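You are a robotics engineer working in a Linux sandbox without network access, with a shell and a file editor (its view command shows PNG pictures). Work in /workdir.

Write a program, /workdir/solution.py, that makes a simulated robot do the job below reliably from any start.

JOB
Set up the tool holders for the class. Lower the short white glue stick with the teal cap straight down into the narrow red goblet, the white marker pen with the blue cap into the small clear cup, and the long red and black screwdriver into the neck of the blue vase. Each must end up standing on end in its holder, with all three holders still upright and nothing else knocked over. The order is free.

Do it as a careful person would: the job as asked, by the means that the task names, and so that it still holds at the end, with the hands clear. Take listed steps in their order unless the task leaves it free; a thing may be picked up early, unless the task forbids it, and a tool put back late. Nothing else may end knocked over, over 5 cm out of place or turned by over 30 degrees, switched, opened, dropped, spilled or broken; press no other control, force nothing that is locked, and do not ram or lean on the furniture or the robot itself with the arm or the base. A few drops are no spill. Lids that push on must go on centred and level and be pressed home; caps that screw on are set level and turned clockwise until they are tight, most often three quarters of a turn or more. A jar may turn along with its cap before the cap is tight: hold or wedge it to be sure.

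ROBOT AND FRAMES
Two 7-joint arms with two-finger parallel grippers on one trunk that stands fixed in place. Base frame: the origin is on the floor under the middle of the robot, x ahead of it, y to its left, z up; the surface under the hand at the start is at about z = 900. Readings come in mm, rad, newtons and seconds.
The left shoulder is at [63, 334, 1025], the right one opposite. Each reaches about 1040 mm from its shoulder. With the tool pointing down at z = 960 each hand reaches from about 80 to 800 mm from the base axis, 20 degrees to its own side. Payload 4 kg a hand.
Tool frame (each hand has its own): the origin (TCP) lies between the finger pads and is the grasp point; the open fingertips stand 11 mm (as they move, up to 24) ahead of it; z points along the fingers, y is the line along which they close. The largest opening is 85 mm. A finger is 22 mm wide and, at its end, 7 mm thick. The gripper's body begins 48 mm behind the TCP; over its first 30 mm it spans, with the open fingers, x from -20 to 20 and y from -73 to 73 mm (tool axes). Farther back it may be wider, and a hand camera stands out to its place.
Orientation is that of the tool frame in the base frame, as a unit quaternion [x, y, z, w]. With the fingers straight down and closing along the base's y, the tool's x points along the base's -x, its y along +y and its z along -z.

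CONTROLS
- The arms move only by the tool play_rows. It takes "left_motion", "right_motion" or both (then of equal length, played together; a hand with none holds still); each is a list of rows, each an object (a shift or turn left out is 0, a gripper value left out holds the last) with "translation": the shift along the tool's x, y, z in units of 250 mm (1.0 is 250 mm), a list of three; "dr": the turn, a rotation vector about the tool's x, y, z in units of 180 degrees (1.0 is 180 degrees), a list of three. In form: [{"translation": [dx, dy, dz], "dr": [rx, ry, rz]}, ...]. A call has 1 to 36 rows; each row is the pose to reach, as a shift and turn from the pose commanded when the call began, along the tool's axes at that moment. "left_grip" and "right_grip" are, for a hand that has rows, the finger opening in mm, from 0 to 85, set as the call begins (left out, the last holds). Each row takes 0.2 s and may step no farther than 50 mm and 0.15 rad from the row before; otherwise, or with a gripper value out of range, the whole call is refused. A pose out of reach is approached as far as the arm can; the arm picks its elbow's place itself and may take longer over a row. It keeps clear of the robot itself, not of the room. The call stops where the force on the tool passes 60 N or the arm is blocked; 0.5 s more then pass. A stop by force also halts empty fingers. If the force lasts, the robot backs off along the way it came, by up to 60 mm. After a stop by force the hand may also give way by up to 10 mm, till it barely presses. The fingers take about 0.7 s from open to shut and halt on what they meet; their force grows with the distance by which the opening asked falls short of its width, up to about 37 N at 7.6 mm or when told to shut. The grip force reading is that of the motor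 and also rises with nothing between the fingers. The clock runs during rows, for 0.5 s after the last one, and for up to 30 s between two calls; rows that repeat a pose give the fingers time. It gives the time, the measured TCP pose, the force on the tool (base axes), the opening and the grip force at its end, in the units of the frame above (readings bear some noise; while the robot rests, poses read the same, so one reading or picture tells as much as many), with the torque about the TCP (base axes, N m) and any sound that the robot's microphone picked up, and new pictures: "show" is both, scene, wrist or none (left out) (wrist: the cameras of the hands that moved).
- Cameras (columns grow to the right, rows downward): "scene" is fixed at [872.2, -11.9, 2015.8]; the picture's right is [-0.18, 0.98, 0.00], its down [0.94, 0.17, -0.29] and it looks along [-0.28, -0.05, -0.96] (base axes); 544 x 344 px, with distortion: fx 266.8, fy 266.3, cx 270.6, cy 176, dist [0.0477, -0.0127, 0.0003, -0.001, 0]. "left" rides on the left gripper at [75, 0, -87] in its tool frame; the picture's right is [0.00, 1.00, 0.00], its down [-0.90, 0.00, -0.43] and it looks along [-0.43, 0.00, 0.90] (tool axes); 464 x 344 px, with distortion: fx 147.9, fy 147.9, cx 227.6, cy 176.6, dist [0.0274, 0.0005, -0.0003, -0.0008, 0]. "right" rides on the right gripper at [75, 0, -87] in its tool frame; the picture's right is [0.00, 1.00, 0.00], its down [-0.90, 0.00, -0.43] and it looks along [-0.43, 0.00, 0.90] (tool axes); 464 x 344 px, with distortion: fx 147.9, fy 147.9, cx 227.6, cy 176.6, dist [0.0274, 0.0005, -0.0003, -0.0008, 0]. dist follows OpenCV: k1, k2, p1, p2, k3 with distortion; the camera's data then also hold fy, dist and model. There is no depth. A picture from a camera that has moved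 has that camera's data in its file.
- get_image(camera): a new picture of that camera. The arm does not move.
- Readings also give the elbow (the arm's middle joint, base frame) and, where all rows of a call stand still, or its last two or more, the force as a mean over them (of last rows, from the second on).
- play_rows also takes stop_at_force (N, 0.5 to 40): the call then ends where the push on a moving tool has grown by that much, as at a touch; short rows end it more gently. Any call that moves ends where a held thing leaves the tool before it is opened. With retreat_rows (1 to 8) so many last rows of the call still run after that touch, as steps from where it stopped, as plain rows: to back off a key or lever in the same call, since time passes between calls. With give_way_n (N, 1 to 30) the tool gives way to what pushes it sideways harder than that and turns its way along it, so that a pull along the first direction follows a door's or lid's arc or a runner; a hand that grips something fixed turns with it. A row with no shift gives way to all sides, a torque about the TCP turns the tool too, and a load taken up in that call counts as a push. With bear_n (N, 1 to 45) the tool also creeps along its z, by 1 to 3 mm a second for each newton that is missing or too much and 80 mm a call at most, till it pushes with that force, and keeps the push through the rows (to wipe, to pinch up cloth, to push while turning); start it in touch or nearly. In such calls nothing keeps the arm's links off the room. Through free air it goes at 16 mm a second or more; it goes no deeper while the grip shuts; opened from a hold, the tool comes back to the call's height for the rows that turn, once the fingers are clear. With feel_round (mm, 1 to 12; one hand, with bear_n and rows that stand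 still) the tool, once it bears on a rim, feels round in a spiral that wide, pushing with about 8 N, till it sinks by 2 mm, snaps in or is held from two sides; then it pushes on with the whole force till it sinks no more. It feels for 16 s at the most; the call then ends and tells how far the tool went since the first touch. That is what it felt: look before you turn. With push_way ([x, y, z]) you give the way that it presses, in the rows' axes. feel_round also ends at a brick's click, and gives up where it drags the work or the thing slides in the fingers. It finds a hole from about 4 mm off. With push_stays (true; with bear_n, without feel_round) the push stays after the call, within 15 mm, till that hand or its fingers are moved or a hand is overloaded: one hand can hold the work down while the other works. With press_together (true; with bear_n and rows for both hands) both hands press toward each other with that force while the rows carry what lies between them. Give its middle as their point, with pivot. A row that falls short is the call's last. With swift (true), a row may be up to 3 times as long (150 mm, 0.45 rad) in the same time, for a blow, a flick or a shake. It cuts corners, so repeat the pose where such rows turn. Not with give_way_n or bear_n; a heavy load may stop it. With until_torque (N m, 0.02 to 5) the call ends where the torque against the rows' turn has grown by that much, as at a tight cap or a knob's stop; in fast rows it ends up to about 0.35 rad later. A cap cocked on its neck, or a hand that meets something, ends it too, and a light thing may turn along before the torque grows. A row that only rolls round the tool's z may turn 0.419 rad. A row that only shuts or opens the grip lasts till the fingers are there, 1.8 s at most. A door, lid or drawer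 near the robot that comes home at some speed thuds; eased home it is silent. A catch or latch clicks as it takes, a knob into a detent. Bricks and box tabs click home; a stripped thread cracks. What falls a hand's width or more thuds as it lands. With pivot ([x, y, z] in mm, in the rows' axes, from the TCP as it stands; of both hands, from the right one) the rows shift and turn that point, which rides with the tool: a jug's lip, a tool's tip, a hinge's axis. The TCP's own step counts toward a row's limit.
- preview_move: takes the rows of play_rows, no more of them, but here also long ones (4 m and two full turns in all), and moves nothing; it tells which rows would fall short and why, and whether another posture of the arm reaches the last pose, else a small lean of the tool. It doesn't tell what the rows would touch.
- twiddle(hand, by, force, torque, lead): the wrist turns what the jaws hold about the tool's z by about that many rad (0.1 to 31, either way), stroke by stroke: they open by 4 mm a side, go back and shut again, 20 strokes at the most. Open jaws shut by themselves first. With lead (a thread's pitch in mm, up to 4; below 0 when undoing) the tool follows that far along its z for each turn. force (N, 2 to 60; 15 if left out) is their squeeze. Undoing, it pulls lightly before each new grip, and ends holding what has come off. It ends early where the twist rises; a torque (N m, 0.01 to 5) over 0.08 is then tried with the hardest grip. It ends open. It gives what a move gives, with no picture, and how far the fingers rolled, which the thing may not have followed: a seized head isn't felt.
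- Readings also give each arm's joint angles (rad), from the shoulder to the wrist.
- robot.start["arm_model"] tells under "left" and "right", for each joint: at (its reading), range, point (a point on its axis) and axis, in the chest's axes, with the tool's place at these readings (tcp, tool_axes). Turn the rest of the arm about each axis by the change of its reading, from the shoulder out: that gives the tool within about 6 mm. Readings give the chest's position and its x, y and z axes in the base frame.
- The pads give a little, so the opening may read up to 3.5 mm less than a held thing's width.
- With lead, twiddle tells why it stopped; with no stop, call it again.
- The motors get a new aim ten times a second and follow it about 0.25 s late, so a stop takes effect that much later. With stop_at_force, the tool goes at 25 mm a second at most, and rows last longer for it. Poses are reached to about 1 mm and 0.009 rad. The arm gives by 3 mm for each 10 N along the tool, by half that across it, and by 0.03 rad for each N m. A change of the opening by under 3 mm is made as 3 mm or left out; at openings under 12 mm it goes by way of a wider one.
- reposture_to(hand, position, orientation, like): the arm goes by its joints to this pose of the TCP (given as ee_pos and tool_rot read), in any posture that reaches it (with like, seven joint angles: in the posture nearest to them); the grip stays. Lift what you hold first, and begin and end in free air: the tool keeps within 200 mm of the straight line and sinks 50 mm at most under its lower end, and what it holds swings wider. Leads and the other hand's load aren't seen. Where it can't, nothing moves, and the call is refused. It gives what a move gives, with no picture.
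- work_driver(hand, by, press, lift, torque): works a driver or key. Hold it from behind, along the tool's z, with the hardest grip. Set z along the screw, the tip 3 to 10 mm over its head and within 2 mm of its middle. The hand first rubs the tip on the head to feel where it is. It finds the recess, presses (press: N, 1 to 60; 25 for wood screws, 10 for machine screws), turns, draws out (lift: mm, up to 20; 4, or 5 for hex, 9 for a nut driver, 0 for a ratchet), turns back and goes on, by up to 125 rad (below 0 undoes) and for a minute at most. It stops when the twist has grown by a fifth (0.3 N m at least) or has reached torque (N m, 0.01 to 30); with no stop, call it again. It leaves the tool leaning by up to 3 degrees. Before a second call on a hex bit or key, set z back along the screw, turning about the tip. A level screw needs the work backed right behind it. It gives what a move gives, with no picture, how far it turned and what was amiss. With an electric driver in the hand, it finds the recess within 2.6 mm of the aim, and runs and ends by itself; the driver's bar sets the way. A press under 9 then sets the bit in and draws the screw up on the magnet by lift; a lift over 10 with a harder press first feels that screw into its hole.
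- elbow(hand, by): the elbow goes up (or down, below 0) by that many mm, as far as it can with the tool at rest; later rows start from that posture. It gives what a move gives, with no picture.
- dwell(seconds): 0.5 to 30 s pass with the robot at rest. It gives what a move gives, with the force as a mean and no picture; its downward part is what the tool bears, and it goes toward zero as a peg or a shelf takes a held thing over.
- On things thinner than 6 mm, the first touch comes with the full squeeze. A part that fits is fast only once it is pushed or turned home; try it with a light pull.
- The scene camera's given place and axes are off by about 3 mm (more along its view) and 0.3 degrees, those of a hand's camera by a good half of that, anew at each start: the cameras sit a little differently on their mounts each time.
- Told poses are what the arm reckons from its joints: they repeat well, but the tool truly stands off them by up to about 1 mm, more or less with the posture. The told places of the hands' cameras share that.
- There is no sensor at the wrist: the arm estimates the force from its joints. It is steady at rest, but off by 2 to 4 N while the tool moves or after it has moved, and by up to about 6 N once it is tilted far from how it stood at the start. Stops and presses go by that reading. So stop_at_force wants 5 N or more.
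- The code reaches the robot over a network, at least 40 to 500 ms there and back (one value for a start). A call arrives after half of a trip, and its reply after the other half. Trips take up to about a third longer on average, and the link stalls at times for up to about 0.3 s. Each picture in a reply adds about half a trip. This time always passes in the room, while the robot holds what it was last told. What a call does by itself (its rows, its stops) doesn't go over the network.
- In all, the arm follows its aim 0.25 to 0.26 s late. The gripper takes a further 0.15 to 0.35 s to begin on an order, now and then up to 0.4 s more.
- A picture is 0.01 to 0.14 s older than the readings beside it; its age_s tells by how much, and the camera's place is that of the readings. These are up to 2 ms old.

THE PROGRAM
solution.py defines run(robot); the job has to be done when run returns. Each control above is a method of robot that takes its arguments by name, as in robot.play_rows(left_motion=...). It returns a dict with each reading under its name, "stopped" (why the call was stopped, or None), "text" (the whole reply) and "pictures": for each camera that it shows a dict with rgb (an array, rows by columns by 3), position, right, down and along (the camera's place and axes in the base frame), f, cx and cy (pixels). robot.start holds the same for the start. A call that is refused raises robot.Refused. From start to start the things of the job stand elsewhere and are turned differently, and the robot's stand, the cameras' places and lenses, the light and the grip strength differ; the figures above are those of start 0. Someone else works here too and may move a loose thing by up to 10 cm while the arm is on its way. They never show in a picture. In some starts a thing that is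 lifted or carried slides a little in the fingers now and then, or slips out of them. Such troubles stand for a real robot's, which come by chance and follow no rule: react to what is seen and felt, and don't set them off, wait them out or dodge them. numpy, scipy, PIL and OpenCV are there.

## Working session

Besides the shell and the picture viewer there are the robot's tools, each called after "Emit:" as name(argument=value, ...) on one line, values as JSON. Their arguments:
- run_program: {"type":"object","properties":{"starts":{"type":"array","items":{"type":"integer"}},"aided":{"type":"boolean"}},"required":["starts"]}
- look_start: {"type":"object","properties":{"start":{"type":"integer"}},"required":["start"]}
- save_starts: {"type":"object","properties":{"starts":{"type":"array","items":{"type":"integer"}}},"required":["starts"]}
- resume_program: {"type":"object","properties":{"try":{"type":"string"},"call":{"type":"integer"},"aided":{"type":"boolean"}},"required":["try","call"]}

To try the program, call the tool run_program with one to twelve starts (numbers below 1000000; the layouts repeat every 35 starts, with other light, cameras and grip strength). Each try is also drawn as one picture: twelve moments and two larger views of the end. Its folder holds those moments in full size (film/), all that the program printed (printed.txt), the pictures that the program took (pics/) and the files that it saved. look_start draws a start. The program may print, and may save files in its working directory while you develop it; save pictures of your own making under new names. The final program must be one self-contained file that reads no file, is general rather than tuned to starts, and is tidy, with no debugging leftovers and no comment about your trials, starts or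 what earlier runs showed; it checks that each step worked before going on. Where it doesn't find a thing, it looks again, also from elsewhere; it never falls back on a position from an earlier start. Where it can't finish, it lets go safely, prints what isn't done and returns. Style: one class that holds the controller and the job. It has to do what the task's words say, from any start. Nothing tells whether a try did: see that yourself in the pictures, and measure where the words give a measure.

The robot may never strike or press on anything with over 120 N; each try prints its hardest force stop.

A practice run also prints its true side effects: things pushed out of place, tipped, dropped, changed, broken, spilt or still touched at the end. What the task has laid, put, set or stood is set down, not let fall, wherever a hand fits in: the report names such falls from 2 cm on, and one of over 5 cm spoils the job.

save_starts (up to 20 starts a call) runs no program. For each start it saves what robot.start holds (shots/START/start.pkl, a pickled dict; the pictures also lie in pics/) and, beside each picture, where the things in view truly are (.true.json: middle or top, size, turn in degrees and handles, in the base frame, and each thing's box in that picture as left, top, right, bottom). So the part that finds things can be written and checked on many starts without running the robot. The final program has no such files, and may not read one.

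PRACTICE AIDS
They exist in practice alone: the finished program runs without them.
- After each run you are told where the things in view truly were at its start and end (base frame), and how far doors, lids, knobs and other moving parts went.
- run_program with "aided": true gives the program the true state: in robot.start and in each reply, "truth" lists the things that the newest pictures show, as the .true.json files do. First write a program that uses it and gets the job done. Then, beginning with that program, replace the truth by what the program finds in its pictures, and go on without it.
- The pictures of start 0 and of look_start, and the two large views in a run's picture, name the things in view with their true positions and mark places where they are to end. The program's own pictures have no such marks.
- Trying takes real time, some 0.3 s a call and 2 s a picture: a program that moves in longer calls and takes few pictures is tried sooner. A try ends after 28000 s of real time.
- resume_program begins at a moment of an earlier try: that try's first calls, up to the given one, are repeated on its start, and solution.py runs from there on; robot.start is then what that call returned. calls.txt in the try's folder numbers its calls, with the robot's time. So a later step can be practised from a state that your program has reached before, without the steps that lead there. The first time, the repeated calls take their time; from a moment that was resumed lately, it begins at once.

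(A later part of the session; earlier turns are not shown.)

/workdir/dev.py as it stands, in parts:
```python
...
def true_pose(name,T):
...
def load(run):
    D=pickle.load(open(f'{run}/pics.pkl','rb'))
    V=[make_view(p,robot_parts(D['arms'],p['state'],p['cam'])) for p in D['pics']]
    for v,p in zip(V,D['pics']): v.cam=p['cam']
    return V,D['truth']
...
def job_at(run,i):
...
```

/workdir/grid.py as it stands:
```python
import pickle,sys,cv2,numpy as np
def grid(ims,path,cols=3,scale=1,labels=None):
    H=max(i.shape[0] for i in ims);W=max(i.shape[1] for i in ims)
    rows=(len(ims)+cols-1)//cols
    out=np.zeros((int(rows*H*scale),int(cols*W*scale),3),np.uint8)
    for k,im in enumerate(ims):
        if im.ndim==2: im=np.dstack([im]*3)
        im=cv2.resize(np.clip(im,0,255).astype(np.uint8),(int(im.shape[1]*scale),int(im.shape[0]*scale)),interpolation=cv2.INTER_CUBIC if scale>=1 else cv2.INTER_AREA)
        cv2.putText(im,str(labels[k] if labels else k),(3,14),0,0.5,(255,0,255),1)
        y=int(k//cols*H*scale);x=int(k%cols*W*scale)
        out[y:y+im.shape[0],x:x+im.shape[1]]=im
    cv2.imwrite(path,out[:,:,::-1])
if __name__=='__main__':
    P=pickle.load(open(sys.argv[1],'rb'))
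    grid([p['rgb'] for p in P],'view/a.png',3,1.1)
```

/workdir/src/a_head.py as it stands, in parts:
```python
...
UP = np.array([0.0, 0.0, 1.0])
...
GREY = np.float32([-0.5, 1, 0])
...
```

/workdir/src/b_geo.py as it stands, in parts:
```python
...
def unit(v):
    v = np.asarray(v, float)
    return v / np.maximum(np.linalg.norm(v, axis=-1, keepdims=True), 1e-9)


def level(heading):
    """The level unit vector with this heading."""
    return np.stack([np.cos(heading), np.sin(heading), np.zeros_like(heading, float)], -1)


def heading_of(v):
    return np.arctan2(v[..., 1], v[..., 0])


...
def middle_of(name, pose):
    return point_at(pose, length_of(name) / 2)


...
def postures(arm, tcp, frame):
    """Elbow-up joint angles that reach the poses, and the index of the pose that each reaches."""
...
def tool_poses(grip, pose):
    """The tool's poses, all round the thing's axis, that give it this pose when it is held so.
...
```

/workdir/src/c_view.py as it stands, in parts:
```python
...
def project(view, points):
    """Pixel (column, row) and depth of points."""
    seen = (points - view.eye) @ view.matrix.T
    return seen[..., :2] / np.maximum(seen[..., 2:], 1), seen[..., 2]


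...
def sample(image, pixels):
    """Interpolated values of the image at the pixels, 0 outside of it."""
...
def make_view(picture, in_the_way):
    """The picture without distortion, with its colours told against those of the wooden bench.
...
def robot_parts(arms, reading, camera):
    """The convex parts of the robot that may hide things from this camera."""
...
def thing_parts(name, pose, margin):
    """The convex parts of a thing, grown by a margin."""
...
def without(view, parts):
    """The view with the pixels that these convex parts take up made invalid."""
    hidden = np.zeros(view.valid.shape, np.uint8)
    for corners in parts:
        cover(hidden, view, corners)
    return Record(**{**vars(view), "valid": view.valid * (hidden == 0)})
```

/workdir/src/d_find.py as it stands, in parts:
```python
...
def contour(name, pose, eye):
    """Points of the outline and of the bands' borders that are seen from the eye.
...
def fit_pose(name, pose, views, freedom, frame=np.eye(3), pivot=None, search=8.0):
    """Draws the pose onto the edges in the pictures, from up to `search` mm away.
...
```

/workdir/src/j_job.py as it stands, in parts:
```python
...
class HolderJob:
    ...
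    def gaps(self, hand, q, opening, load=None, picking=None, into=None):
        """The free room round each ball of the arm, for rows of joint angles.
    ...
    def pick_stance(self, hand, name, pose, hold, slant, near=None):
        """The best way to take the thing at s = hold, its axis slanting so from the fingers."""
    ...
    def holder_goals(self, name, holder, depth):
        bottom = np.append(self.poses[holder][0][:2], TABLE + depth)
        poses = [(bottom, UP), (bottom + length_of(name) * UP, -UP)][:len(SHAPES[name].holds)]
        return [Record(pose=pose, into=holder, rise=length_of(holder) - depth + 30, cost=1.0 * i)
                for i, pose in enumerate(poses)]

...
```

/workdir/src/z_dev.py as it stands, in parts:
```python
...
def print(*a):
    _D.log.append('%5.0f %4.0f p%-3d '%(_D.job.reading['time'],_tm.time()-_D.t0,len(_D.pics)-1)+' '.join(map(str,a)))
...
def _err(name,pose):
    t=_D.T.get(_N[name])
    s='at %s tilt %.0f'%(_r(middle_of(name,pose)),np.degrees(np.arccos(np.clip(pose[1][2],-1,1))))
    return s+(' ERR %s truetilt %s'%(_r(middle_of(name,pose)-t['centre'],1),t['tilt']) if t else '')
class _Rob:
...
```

```bash
cd /workdir; grep -v "find \|plan.*None\|slide " runs/009_start2/log.txt | cut -c6-170 | sed 's/truetilt/tt/' | sed -n '5,200p' | grep -v "spot gl\|spot gob"
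```

```text
  178 p29  Setback with the glue stick: there is no way to take the glue stick and bring it to its place
  221 p33  Setback with the glue stick: there is no way to take the glue stick and bring it to its place
  222 p33   plan marker right hold 106 slant 270 pick h54 p90 c2.4 put h96 p0 c4.3 cup [443, 63, 906] cost 6.7
  236 p34    spot cup True 1 0.79/1.0 at [441, 65, 941] tilt 0 ERR [0.1, 1.7, -1.6] tt 0
  240 p35    spot cup True 2 0.43/2.0 0.24/2.0 0.43/2.0 0.20/1.5 at [441, 65, 942] tilt 0 ERR [-12.2, -95.1, -0.7] tt 0
  241 p35   plan marker left hold 106 slant 250 pick h-126 p70 c1.9 put h-96 p20 c3.9 cup [441, 65, 906] cost 5.8
  252 p36    spot marker True 1 0.88/1.0 at [579, -6, 906] tilt 90 ERR [-0.7, -1.9, -2.6] tt 0
  256 p37    spot marker True 2 0.87/2.0 at [579, -6, 908] tilt 90 ERR [-1.1, -2.4, -1.5] tt 0
  257 p37   plan marker left hold 106 slant 250 pick h-125 p70 c1.3 put h36 p20 c2.7 cup [441, 65, 906] cost 4.0
  261 p38    stands marker True 0.89/1.0 at [579, -6, 908] tilt 90 ERR [-0.7, -2.2, -1.1] tt 0 moved 0.9
  267 p38    grip 20.1 41.5
  270 p39    held 0.78/0.73 at [580, -5, 980] tilt 92 ERR [0.1, -1.2, 0.6] tt 0 moved 5.0 w 20.1
  273 p39    !! reposture_to stopped (left hand): the held thing left the tool; the commanded pose is now the measured one ['stopped (left hand): the held thing left
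  273 p39  Setback with the marker: the marker slipped out of the fingers
  275 p39   plan marker left hold 106 slant 240 pick h-58 p67 c1.8 put h36 p30 c2.8 cup [441, 65, 906] cost 4.6
  284 p40    spot cup True 1 0.11/1.0 0.71/0.7 0.43/0.4 0.08/0.6 at [455, 158, 942] tilt 0 ERR [1.7, -1.8, -0.7] tt 0
  291 p41    spot cup True 2 0.71/1.7 at [456, 160, 943] tilt 0 ERR [3.5, -0.1, -0.5] tt 0
  294 p41   plan marker left hold 106 slant 240 pick h-58 p67 c2.0 put h48 p30 c2.8 cup [456, 160, 906] cost 4.8
  299 p42    spot marker False 1 0.29/0.9 0.23/1.0 0.21/1.0 at [548, 74, 1107] tilt 68 ERR [14.4, -116.8, 198.8] tt 54
  304 p43    spot marker False 2 0.20/2.0 0.15/2.0 0.13/2.0 at [548, 74, 1107] tilt 68 ERR [14.4, -116.8, 198.8] tt 54
  313 p45    spot marker True 3 0.56/2.0 0.26/2.3 at [535, 189, 907] tilt 90 ERR [1.4, -2.0, -0.5] tt 54
  316 p46    spot marker True 4 0.61/3.0 0.60/3.0 0.22/2.7 at [535, 189, 906] tilt 90 ERR [0.9, -2.5, -1.7] tt 54
  317 p46   plan marker left hold 28 slant 80 pick h129 p80 c3.5 put h36 p10 c3.6 cup [456, 160, 1040] cost 8.1
  340 p47    stands marker True 0.91/0.8 at [532, 190, 906] tilt 90 ERR [-2.4, -0.8, -1.6] tt 54 moved 3.9
  346 p47    grip 16.8 42.0
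  348 p47    !! play_rows stopped in row 6 (left hand): the held thing left the tool; the commanded pose is now the measured one ['stopped in row 6 (left hand): the 
  348 p47  Setback with the marker: the marker slipped out of the fingers
  348 p47   plan screwdriver right hold 160 slant 240 pick h140 p60 c1.4 put h-72 p30 c2.0 vase [437, -512, 924] cost 3.4
  361 p48    spot vase True 1 0.62/1.0 at [438, -509, 979] tilt 0 ERR [1.8, 0.1, 1.5] tt 0
  366 p49    spot vase True 2 0.52/2.0 0.53/2.0 at [438, -512, 976] tilt 0 ERR [1.9, -3.0, -0.6] tt 0
  367 p49   plan screwdriver right hold 160 slant 240 pick h140 p60 c1.5 put h-72 p30 c1.9 vase [438, -512, 924] cost 3.4
  373 p50    spot screwdriver True 1 0.83/1.0 at [384, -119, 914] tilt 90 ERR [4.1, -0.3, -1.2] tt 0
  378 p51    spot screwdriver True 2 0.78/2.0 at [383, -119, 914] tilt 90 ERR [3.1, 0.0, -1.1] tt 0
  378 p51   plan screwdriver right hold 160 slant 240 pick h139 p60 c1.1 put h-72 p30 c1.9 vase [438, -512, 924] cost 2.9
  382 p52    stands screwdriver True 0.88/1.0 at [382, -120, 914] tilt 90 ERR [1.8, -0.8, -1.2] tt 0 moved 1.6
  389 p52    grip 33.6 41.9
  392 p53    held 0.72/0.81 at [382, -120, 983] tilt 87 ERR [1.1, -1.2, -2.3] tt 1 moved 7.2 w 33.6
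  403 p54    held 0.58/0.82 at [440, -513, 1182] tilt 1 ERR [0.6, -2.5, 1.3] tt 87 moved 2.0 w 32.7
  403 p54    stands vase True 0.00/0.1 at [437, -509, 976] tilt 0 ERR [0.6, -0.2, -0.6] tt 0 moved 3.1
  406 p55    held 0.59/0.81 at [438, -512, 1167] tilt 1 ERR [1.3, -1.6, 1.1] tt 87 moved 2.3 w 32.7
  406 p55    stands vase True 0.00/0.1 at [436, -508, 976] tilt 0 ERR [0.5, 0.5, -0.6] tt 0 moved 3.8
  418 p56    stands vase True 0.58/0.6 at [436, -509, 977] tilt 0 ERR [-0.1, 0.4, -0.2] tt 0 moved 4.0
  421 p56    !! play_rows stopped in row 6 (right hand): the force on the tool changed by as much as was asked; the commanded pose now lies on the row's line, as far
  426 p57  Setback with the screwdriver: the screwdriver didn't go down freely: stopped in row 6 (right hand): the force on the tool changed by as much as was asked;
  427 p58    held 0.63/0.81 at [439, -512, 1184] tilt 0 ERR [0.5, -2.1, 1.2] tt 87 moved 2.2 w 32.1
  440 p59    held 0.74/0.76 at [385, -120, 981] tilt 87 ERR [1.3, -1.2, -2.3] tt 10 moved 7.5 w 32.1
  443 p60    held 0.77/0.78 at [383, -119, 968] tilt 90 ERR [0.7, -1.3, -2.1] tt 11 moved 0.5 w 32.1
  458 p62   plan screwdriver right hold 160 slant 240 pick h139 p60 c0.9 put h-72 p30 c2.0 vase [438, -512, 924] cost 2.9
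  464 p63    spot vase False 1 0.38/1.0 0.38/1.0 0.14/1.0 at [438, -512, 976] tilt 0 ERR [1.9, -3.0, -0.6] tt 0
  473 p64    spot vase False 2 0.39/2.0 0.39/2.0 0.16/2.0 0.11/2.0 at [438, -512, 976] tilt 0 ERR [1.9, -3.0, -0.6] tt 0
  478 p66    spot vase True 3 0.58/3.0 0.58/3.0 at [435, -508, 976] tilt 0 ERR [-1.1, 0.8, -0.7] tt 0
  479 p66   plan screwdriver right hold 160 slant 240 pick h139 p60 c1.2 put h-72 p30 c2.0 vase [435, -508, 924] cost 3.2
  483 p67    spot screwdriver True 1 0.78/1.0 at [378, -121, 917] tilt 90 ERR [-0.6, -2.2, 1.6] tt 0
  487 p68    spot screwdriver True 2 0.70/2.0 at [380, -120, 915] tilt 90 ERR [0.9, -1.1, -0.1] tt 0
  487 p68   plan screwdriver right hold 160 slant 240 pick h139 p60 c0.9 put h-72 p30 c1.9 vase [435, -508, 924] cost 2.8
  489 p69    stands screwdriver True 0.85/1.0 at [381, -120, 915] tilt 90 ERR [1.6, -0.7, -0.4] tt 0 moved 3.1
  497 p69    grip 33.6 41.7
  500 p70    held 0.73/0.81 at [381, -120, 983] tilt 87 ERR [1.6, -0.7, -2.3] tt 1 moved 7.2 w 33.6
  510 p71    held 0.65/0.80 at [434, -509, 1183] tilt 1 ERR [1.3, -2.2, 0.7] tt 87 moved 2.2 w 32.7
  510 p71    stands vase True 0.00/0.1 at [437, -509, 976] tilt 0 ERR [0.6, -0.0, -0.7] tt 0 moved 1.9
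  514 p72    held 0.61/0.80 at [435, -509, 1167] tilt 1 ERR [1.4, -2.5, 0.9] tt 88 moved 2.2 w 32.7
  514 p72    stands vase True 0.83/0.2 at [436, -508, 976] tilt 0 ERR [0.4, 0.6, -0.6] tt 0 moved 1.6
  523 p73    stands vase True 0.59/0.6 at [436, -509, 977] tilt 0 ERR [-0.5, 0.4, -0.1] tt 0 moved 0.9
  527 p73    !! play_rows stopped in row 9 (right hand): the force on the tool changed by as much as was asked; the commanded pose now lies on the row's line, as far
  528 p74    stands vase True 0.67/0.5 at [435, -506, 978] tilt 0 ERR [-1.5, 2.6, 0.5] tt 0 moved 2.2
  540 p75    spot vase True 1 0.70/0.8 at [436, -510, 976] tilt 0 ERR [0.0, -0.8, -0.7] tt 0
  540 p75    stowedfit 0.75/0.38 at [439, -509, 1039] tilt 1 ERR [5.0, -4.5, 3.9] tt 87
  540 p75  stowed screwdriver True
  543 p75  end
```

View /workdir/runs/009_start2/film.png

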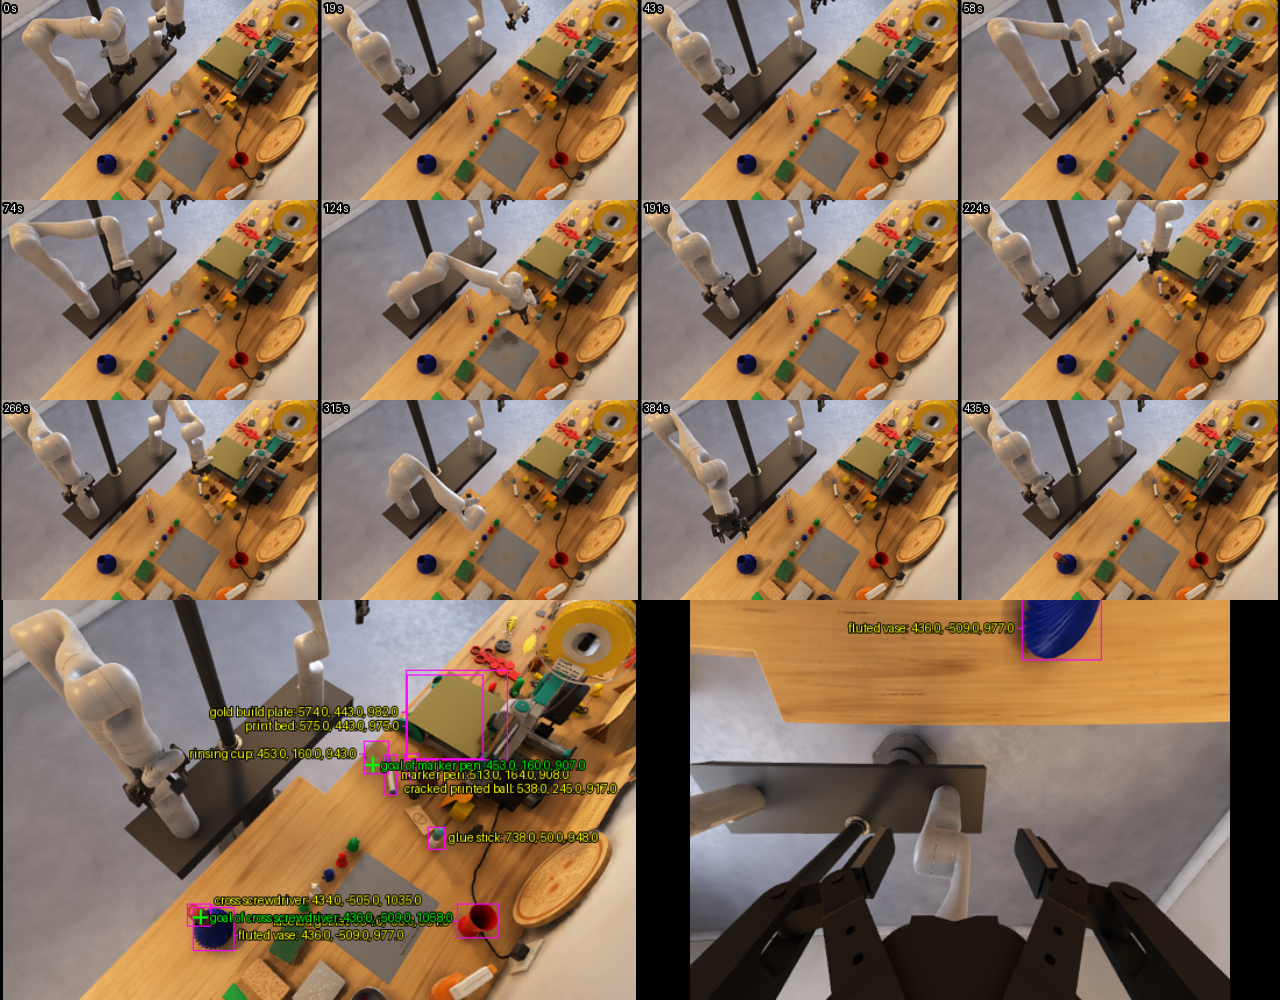

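```bash
cd /workdir
grep "cup\|held\|Setback" runs/009_start1/log.txt | cut -c11-150 | sed 's/truetilt/tt/' | sed -n '5,45p'; echo; grep -B3 "refused" runs/009_start3/log.txt | cut -c11-170; grep -A1 "force on the tool" runs/009_start*/log.txt | grep slide | cut -c30-170; grep -n -i "refus" runs/009_start3/calls.txt | cut -c1-400; sed -n 100,104p runs/009_start3/calls.txt | cut -c1-300
```

```text
 p32   plan marker right hold 106 slant 260 pick h36 p80 c2.8 put h96 p10 c3.0 cup [415, 74, 906] cost 5.9
 p33    spot cup True 1 0.49/1.0 0.49/1.0 0.29/1.0 0.20/1.0 at [416, 74, 942] tilt 0 ERR [0.2, 2.8, -1.4] tt 0
 p34    spot cup True 2 0.62/2.0 0.62/2.0 0.17/2.0 0.20/2.0 at [416, 72, 943] tilt 0 ERR [-0.4, 1.4, -0.5] tt 0
 p34   plan marker right hold 106 slant 260 pick h36 p80 c2.9 put h96 p10 c3.8 cup [416, 72, 906] cost 6.7
 p36   plan marker right hold 106 slant 260 pick h36 p80 c2.8 put h96 p10 c3.8 cup [416, 72, 906] cost 6.6
 p38    held 0.80/0.74 at [543, -53, 978] tilt 92 ERR [1.1, -1.3, -0.2] tt 0 moved 2.9 w 19.9
 p39    held 0.45/0.82 at [414, 72, 1081] tilt 0 ERR [-4.4, 1.2, 0.3] tt 92 moved 2.1 w 19.9
 p39    stands cup False 0.20/0.3 at [412, 75, 943] tilt 0 ERR [-4.2, 3.6, -0.5] tt 0 moved 4.3
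 p40    spot cup False 1 0.29/0.9 0.24/0.8 0.07/0.8 at [416, 72, 943] tilt 0 ERR [-0.4, 1.4, -0.5] tt 0
 p41    spot cup True 2 0.48/2.0 0.16/2.0 0.48/2.0 0.19/1.8 at [415, 72, 943] tilt 0 ERR [-1.3, 0.9, -0.3] tt 0
 p42    held 0.42/0.84 at [414, 72, 1082] tilt 0 ERR [-4.6, 1.8, -0.4] tt 92 moved 0.4 w 19.9
 p42    stands cup False 0.19/0.3 at [412, 74, 943] tilt 0 ERR [-3.7, 3.0, -0.3] tt 0 moved 3.2
 p43    spot cup False 1 0.28/0.9 0.26/0.8 0.10/0.9 at [415, 72, 943] tilt 0 ERR [-1.3, 0.9, -0.3] tt 0
 p44    spot cup True 2 0.48/1.9 0.19/2.0 0.39/1.9 0.16/2.0 at [415, 72, 943] tilt 0 ERR [-1.4, 0.8, -0.2] tt 0
 p45    held 0.44/0.84 at [414, 71, 1081] tilt 0 ERR [-4.6, 1.5, 0.4] tt 92 moved 1.0 w 19.9
 p45    stands cup False 0.22/0.2 at [419, 67, 943] tilt 0 ERR [2.9, -4.0, -0.2] tt 0 moved 6.5
 p46    spot cup False 1 0.29/0.9 0.25/0.8 0.09/0.9 0.23/0.9 at [415, 72, 943] tilt 0 ERR [-1.4, 0.8, -0.2] tt 0
 p47    spot cup True 2 0.48/1.9 0.21/2.0 0.43/1.9 at [415, 72, 943] tilt 0 ERR [-1.3, 1.2, 0.1] tt 0
 p48    held 0.41/0.82 at [415, 72, 1082] tilt 1 ERR [-4.9, 1.8, -0.1] tt 92 moved 0.8 w 19.6
 p48    stands cup False 0.20/0.3 at [412, 72, 943] tilt 0 ERR [-3.5, 1.4, 0.1] tt 0 moved 2.2
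 p49    spot cup False 1 0.30/0.9 0.25/0.8 0.09/0.9 0.21/0.9 at [415, 72, 943] tilt 0 ERR [-1.3, 1.2, 0.1] tt 0
 p50    spot cup True 2 0.49/1.9 0.16/2.0 0.49/1.9 at [414, 72, 943] tilt 0 ERR [-1.6, 0.6, 0.1] tt 0
 p50  Setback with the marker: the marker didn't come over its place
 p51    held 0.64/0.73 at [329, 87, 1016] tilt 105 ERR [1.2, -1.1, -0.8] tt 21 moved 3.0 w 19.6
 p52    held 0.80/0.72 at [542, -52, 979] tilt 90 ERR [0.9, -0.4, -1.1] tt 17 moved 0.5 w 19.2
 p53    held 0.83/0.72 at [542, -52, 963] tilt 90 ERR [0.7, -1.3, -1.0] tt 17 moved 0.9 w 19.2
 p55   plan marker right hold 106 slant 260 pick h36 p80 c1.9 put h96 p10 c3.3 cup [414, 72, 906] cost 5.2
 p56    spot cup False 1 0.37/1.0 0.18/1.0 0.28/1.0 0.08/1.0 at [414, 72, 943] tilt 0 ERR [-1.6, 0.6, 0.1] tt 0
 p57    spot cup True 2 0.56/2.0 0.56/2.0 0.11/2.0 0.56/2.0 at [415, 73, 943] tilt 0 ERR [-1.3, 2.3, -0.1] tt 0
 p57   plan marker right hold 106 slant 260 pick h36 p80 c2.1 put h96 p10 c3.2 cup [415, 73, 906] cost 5.4
 p59   plan marker right hold 106 slant 260 pick h36 p80 c2.0 put h96 p10 c3.2 cup [415, 73, 906] cost 5.2
 p61    held 0.79/0.72 at [542, -52, 979] tilt 92 ERR [1.3, -1.0, -1.3] tt 21 moved 2.7 w 18.8
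 p62    held 0.43/0.76 at [413, 74, 1082] tilt 0 ERR [-4.5, 2.2, -0.5] tt 91 moved 2.2 w 18.8
 p62    stands cup False 0.21/0.3 at [413, 72, 943] tilt 0 ERR [-2.9, 0.5, -0.1] tt 0 moved 2.4
 p63    spot cup False 1 0.31/1.0 0.27/0.8 0.10/0.9 0.22/0.3 at [415, 73, 943] tilt 0 ERR [-1.3, 2.3, -0.1] tt 0
 p64    spot cup True 2 0.49/2.0 0.17/2.0 0.49/2.0 0.08/2.0 at [415, 72, 943] tilt 0 ERR [-1.4, 0.9, -0.2] tt 0
 p65    held 0.40/0.77 at [414, 72, 1083] tilt 0 ERR [-4.5, 1.7, -0.4] tt 91 moved 0.6 w 18.8
 p65    stands cup False 0.21/0.3 at [412, 73, 943] tilt 0 ERR [-4.1, 2.2, -0.2] tt 0 moved 2.9
 p66    spot cup False 1 0.30/1.0 0.26/0.8 0.09/0.9 at [415, 72, 943] tilt 0 ERR [-1.4, 0.9, -0.2] tt 0
 p67    spot cup True 2 0.49/2.0 0.21/2.0 0.41/1.9 at [415, 72, 943] tilt 0 ERR [-1.3, 1.0, -0.2] tt 0
 p68    held 0.41/0.73 at [415, 72, 1082] tilt 0 ERR [-4.5, 1.8, -0.2] tt 91 moved 1.1 w 18.4

 p36    slide [678, -38, 928] off [-0.1, -1.1, 0.6] rot 0.007 F [0.0, 0.0, 0.7] q [0.09, 0.71, -0.6, 1.63, -1.9, -0.44, 2.04]
 p36    grip 16.8 23.1
 p37    held 0.71/0.74 at [729, -16, 978] tilt 90 ERR [1.0, 2.6, -0.7] truetilt 0 moved 2.0 w 16.8
 p37  Setback with the marker: a move was refused: it found no way there; nothing moved

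 p47    slide [678, -38, 928] off [-0.5, 0.7, -0.1] rot 0.005 F [-1.3, 1.1, 2.2] q [0.16, 0.68, -0.5, 1.63, -1.96, -0.38, 2.05]
 p47    grip 16.8 23.3
 p48    held 0.73/0.74 at [730, -17, 979] tilt 91 ERR [0.9, 2.8, -0.5] truetilt 0 moved 1.8 w 16.8
 p48  Setback with the marker: a move was refused: it found no way there; nothing moved
  641 p86    slide [301, -420, 1094] off [-0.2, 0.5, 21.9] rot 0.002 F [1.5, -0.2, -3.2] q [-0.51, -0.24, -1.03, 2.19, 0.79, 1.37, 1.11]
  722 p101   slide [301, -414, 1095] off [-0.1, 0.3, 12.4] rot 0.003 F [-0.5, -1.0, -0.3] q [-0.51, -0.22, -1.03, 2.19, 0.77, 1.36, 1.1]
  421 p56    slide [434, -500, 1095] off [-0.9, 0.3, 25.0] rot 0.003 F [-1.2, 2.0, 4.3] q [0.19, 0.08, -0.08, 2.02, 1.1, 1.26, 1.13]
  527 p73    slide [431, -496, 1094] off [0.5, 0.3, 10.5] rot 0.004 F [-1.5, 2.3, 4.7] q [0.12, 0.1, -0.16, 2.04, 1.1, 1.25, 1.1]
  415 p62    slide [366, -213, 1098] off [0.6, 0.5, 22.1] rot 0.004 F [-3.6, -0.3, 0.1] q [-0.09, -0.26, -0.94, 2.07, -2.45, -1.07, -1.58]
  512 p77    slide [362, -214, 1101] off [-0.7, 0.1, 12.1] rot 0.007 F [-2.0, 1.9, 2.0] q [0.03, -0.26, -0.84, 2.09, -2.47, -1.05, -1.6]
100 203.1 s play_rows
101 203.1 s get_image
102 205.2 s play_rows
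103 205.2 s get_image
104 208.1 s play_rows
```

```bash
cd /workdir && cat > t1.py <<'E'
exec(open('dev.py').read())
np.set_printoptions(linewidth=200,suppress=True)
for run,i in(('009_start1',28),('009_start2',29),('009_start3',27)):
  j,D=job_at(run,i)
  goal=j.holder_goals('glue stick','goblet',43)[0]
  name='glue stick';pose=j.poses[name];hand='right'
  for sl in range(180,280,15):
    pick=j.pick_stance(hand,name,pose,85,np.radians(sl))
    axis=np.array([np.sin(np.radians(sl)),0,np.cos(np.radians(sl))])
    ld=Record(name=name,grip=(12*UP-85*axis,axis),width=24.4)
    tcp,frame=tool_poses(ld.grip,goal.pose);q,ix=postures(j.arms[hand],tcp,frame)
    g=j.gaps(hand,q,38.4,ld,None,'goblet') if len(q) else np.zeros((1,1))
    b=g.min(1).argmax()
    print(run,sl,pick and round(pick.cost,1),len(q),g[b].min().round(1),g[b].argmin())
E
python3 t1.py
```

```text
009_start1 180 None 0 0.0 0
009_start1 195 2.0 0 0.0 0
009_start1 210 1.7 68 2.5 27
009_start1 225 1.6 92 2.5 27
009_start1 240 2.0 109 2.5 27
009_start1 255 2.3 115 2.5 27
009_start1 270 None 110 -0.5 23
009_start2 180 None 0 0.0 0
009_start2 195 None 0 0.0 0
009_start2 210 1.9 0 0.0 0
009_start2 225 1.3 14 2.5 27
009_start2 240 1.3 56 2.5 27
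009_start2 255 1.8 68 2.5 27
009_start2 270 None 71 -0.9 20
009_start3 180 None 0 0.0 0
009_start3 195 None 0 0.0 0
009_start3 210 2.9 0 0.0 0
009_start3 225 2.1 43 2.5 27
009_start3 240 2.0 66 2.5 27
009_start3 255 2.5 86 2.5 27
009_start3 270 None 81 -0.6 23
```

```bash
cd /workdir && python3 show.py 009_start1 33 39 40 56
```

```text
(no output)
```

View /workdir/view/a.png

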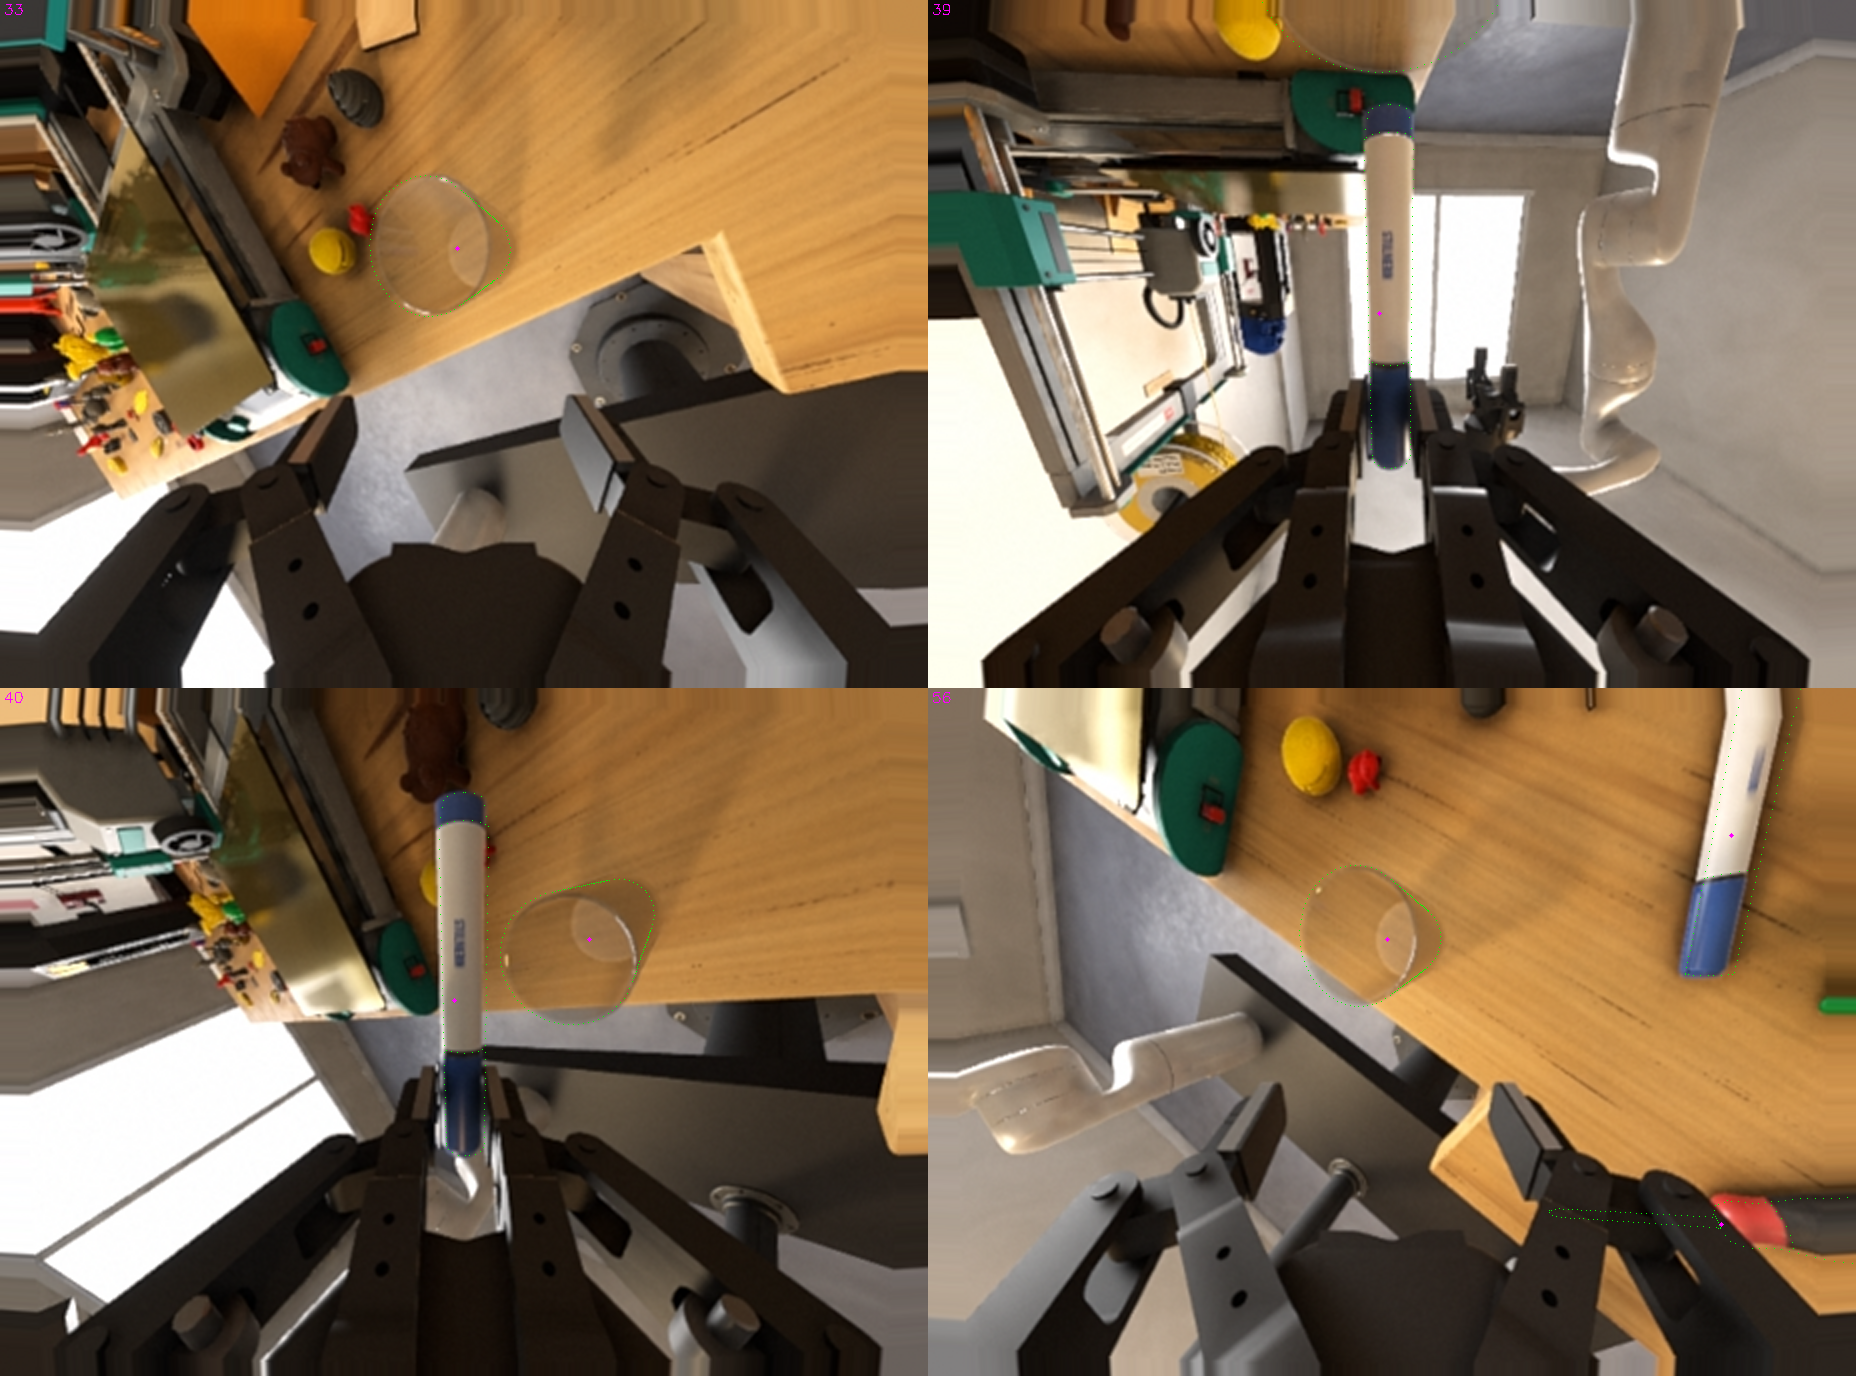

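```bash
cd /workdir
cat > t1.py <<'E'
exec(open('dev.py').read())
V,T=load('runs/009_start1');D=pickle.load(open('runs/009_start1/pics.pkl','rb'))
ims=[]
pose=true_pose('cup',T)
for i in(33,40,56):
    v=V[i];c=project(v,middle_of('cup',pose))[0].astype(int)
    g=cv2.GaussianBlur(v.tone@GREY,(0,0),0.7)[c[1]-55:c[1]+55,c[0]-60:c[0]+60]
    ims.append(cv2.resize(np.clip(80+g*900,0,255),None,fx=3,fy=3))
for run,h in(('009_start1','right'),('009_start2','left')):
    V,T=load('runs/'+run);D=pickle.load(open(f'runs/{run}/pics.pkl','rb'))
    I=[i for i in range(25) if V[i].cam==h]
    G=np.mean([np.minimum(np.sqrt(sum(cv2.Sobel(np.log(V[i].rgb.mean(2)+12),-1,*w)**2 for w in((1,0),(0,1)))),3) for i in I],0)
    im=cv2.resize(G[180:290,90:210]*110,None,fx=3,fy=3)
    ims+=[im,cv2.resize(G[180:290,250:370]*110,None,fx=3,fy=3),cv2.resize(np.mean([V[i].rgb for i in I],0)[180:290,90:210]*1.5,None,fx=3,fy=3)]
grid(ims,'view/a.png',3)
E
python3 t1.py
```

```text
(no output)
```

View /workdir/view/a.png

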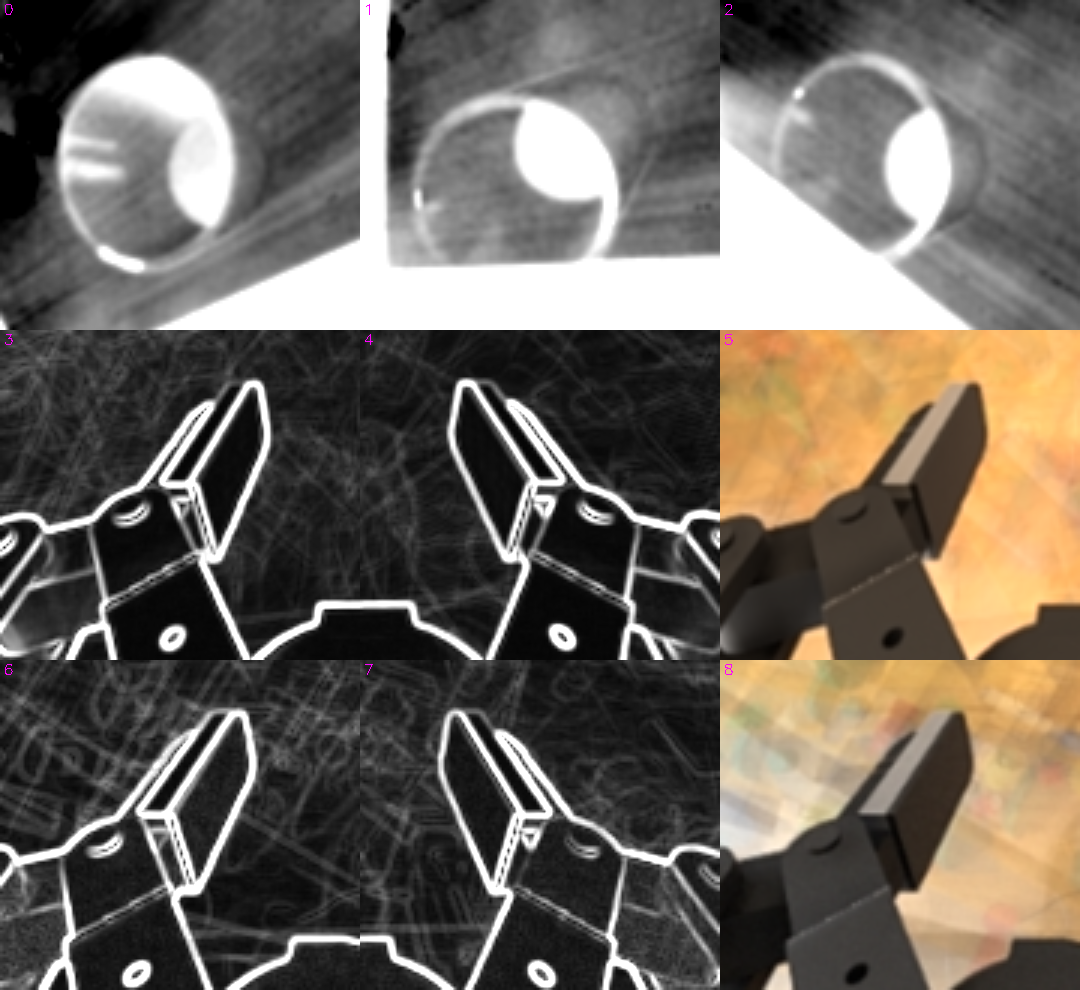

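```bash
cd /workdir && cat > t_cupdata.py <<'E'
exec(open('dev.py').read())
obs=[]
for run in sorted(glob.glob('runs/00[569]_*')+glob.glob('runs/01*')):
    D=pickle.load(open(run+'/pics.pkl','rb'));n=0
    for i,p in enumerate(D['pics']):
        T=p.get('T',D['truth']);pose=true_pose('cup',T)
        if pose is None or p['cam']=='scene' or np.linalg.norm(middle_of('cup',pose)-p['position'])>330: continue
        v=make_view(p,robot_parts(D['arms'],p['state'],p['cam']))
        if p.get('load'):
            R=Rotation.from_quat(p['state'][p['cam']+'_tool_rot']);t=np.array(p['state'][p['cam']+'_ee_pos']);ld=p['load']
            v=without(v,thing_parts(ld.name,(t+R.apply(ld.grip[0]),R.apply(ld.grip[1])),4))
        f=fit_pose('cup',pose,[v],[2,2,2,.01,.01,.02],search=4)
        if f.sighted>0.2 and n<14: obs.append((v,f.pose,run[5:]+':%d'%i));n+=1
pickle.dump(obs,open('cupobs.pkl','wb'));print(len(obs))
E
python3 t_cupdata.py; cat > t1.py <<'E'
exec(open('dev.py').read())
obs=pickle.load(open('cupobs.pkl','rb'));rng=np.random.default_rng(0)
C={k:[] for k in('rimfar','rimnear','side','footnear','footfar','rand')}
for v,pose,_ in obs:
    a=np.arange(0,6.28,0.1);tw=heading_of(v.eye-pose[0])
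    def add(k,P,out):
        px=project(v,P)[0];n=unit(project(v,P+out)[0]-px)
        i,o=sample(v.tone,px-1.5*n),sample(v.tone,px+2*n)
        ok=(sample(v.valid,px)>0.99)&(abs(o)<[.14,.2,.6]).all(1)
        C[k].append(np.c_[(i-o)@GREY,(i-o)[:,2]][ok])
    near=np.cos(a-tw)>0
    add('rimfar',pose[0]+85*UP+36.3*level(a[~near]),level(a[~near]));add('rimnear',pose[0]+85*UP+36.3*level(a[near]),level(a[near]))
    add('footnear',pose[0]+26.5*level(a[near]),level(a[near]));add('footfar',pose[0]+4*UP+25*level(a[~near]),level(a[~near]))
    P,al,out,_=contour('cup',pose,v.eye);s=P[:,2]-pose[0][2];m=(s>1)&(s<84);add('side',P[m],out[m])
    add('rand',pose[0]+85*UP+level(rng.uniform(0,7))*110+36*level(a),level(a))
ims=[]
for k,c in C.items():
    c=np.concatenate(c);H=np.histogram2d(-c[:,1],c[:,0],[np.linspace(-.3,.3,61),np.linspace(-.15,.45,61)])[0]
    im=cv2.resize(np.sqrt(H/H.max())*255,None,fx=5,fy=5,interpolation=0);im[150]=128;im[:,75]=128;im[::50,::25]=255;ims.append(im)
grid(ims,'view/a.png',3,1,list(C))
E
python3 t1.py
```

```text
41
```

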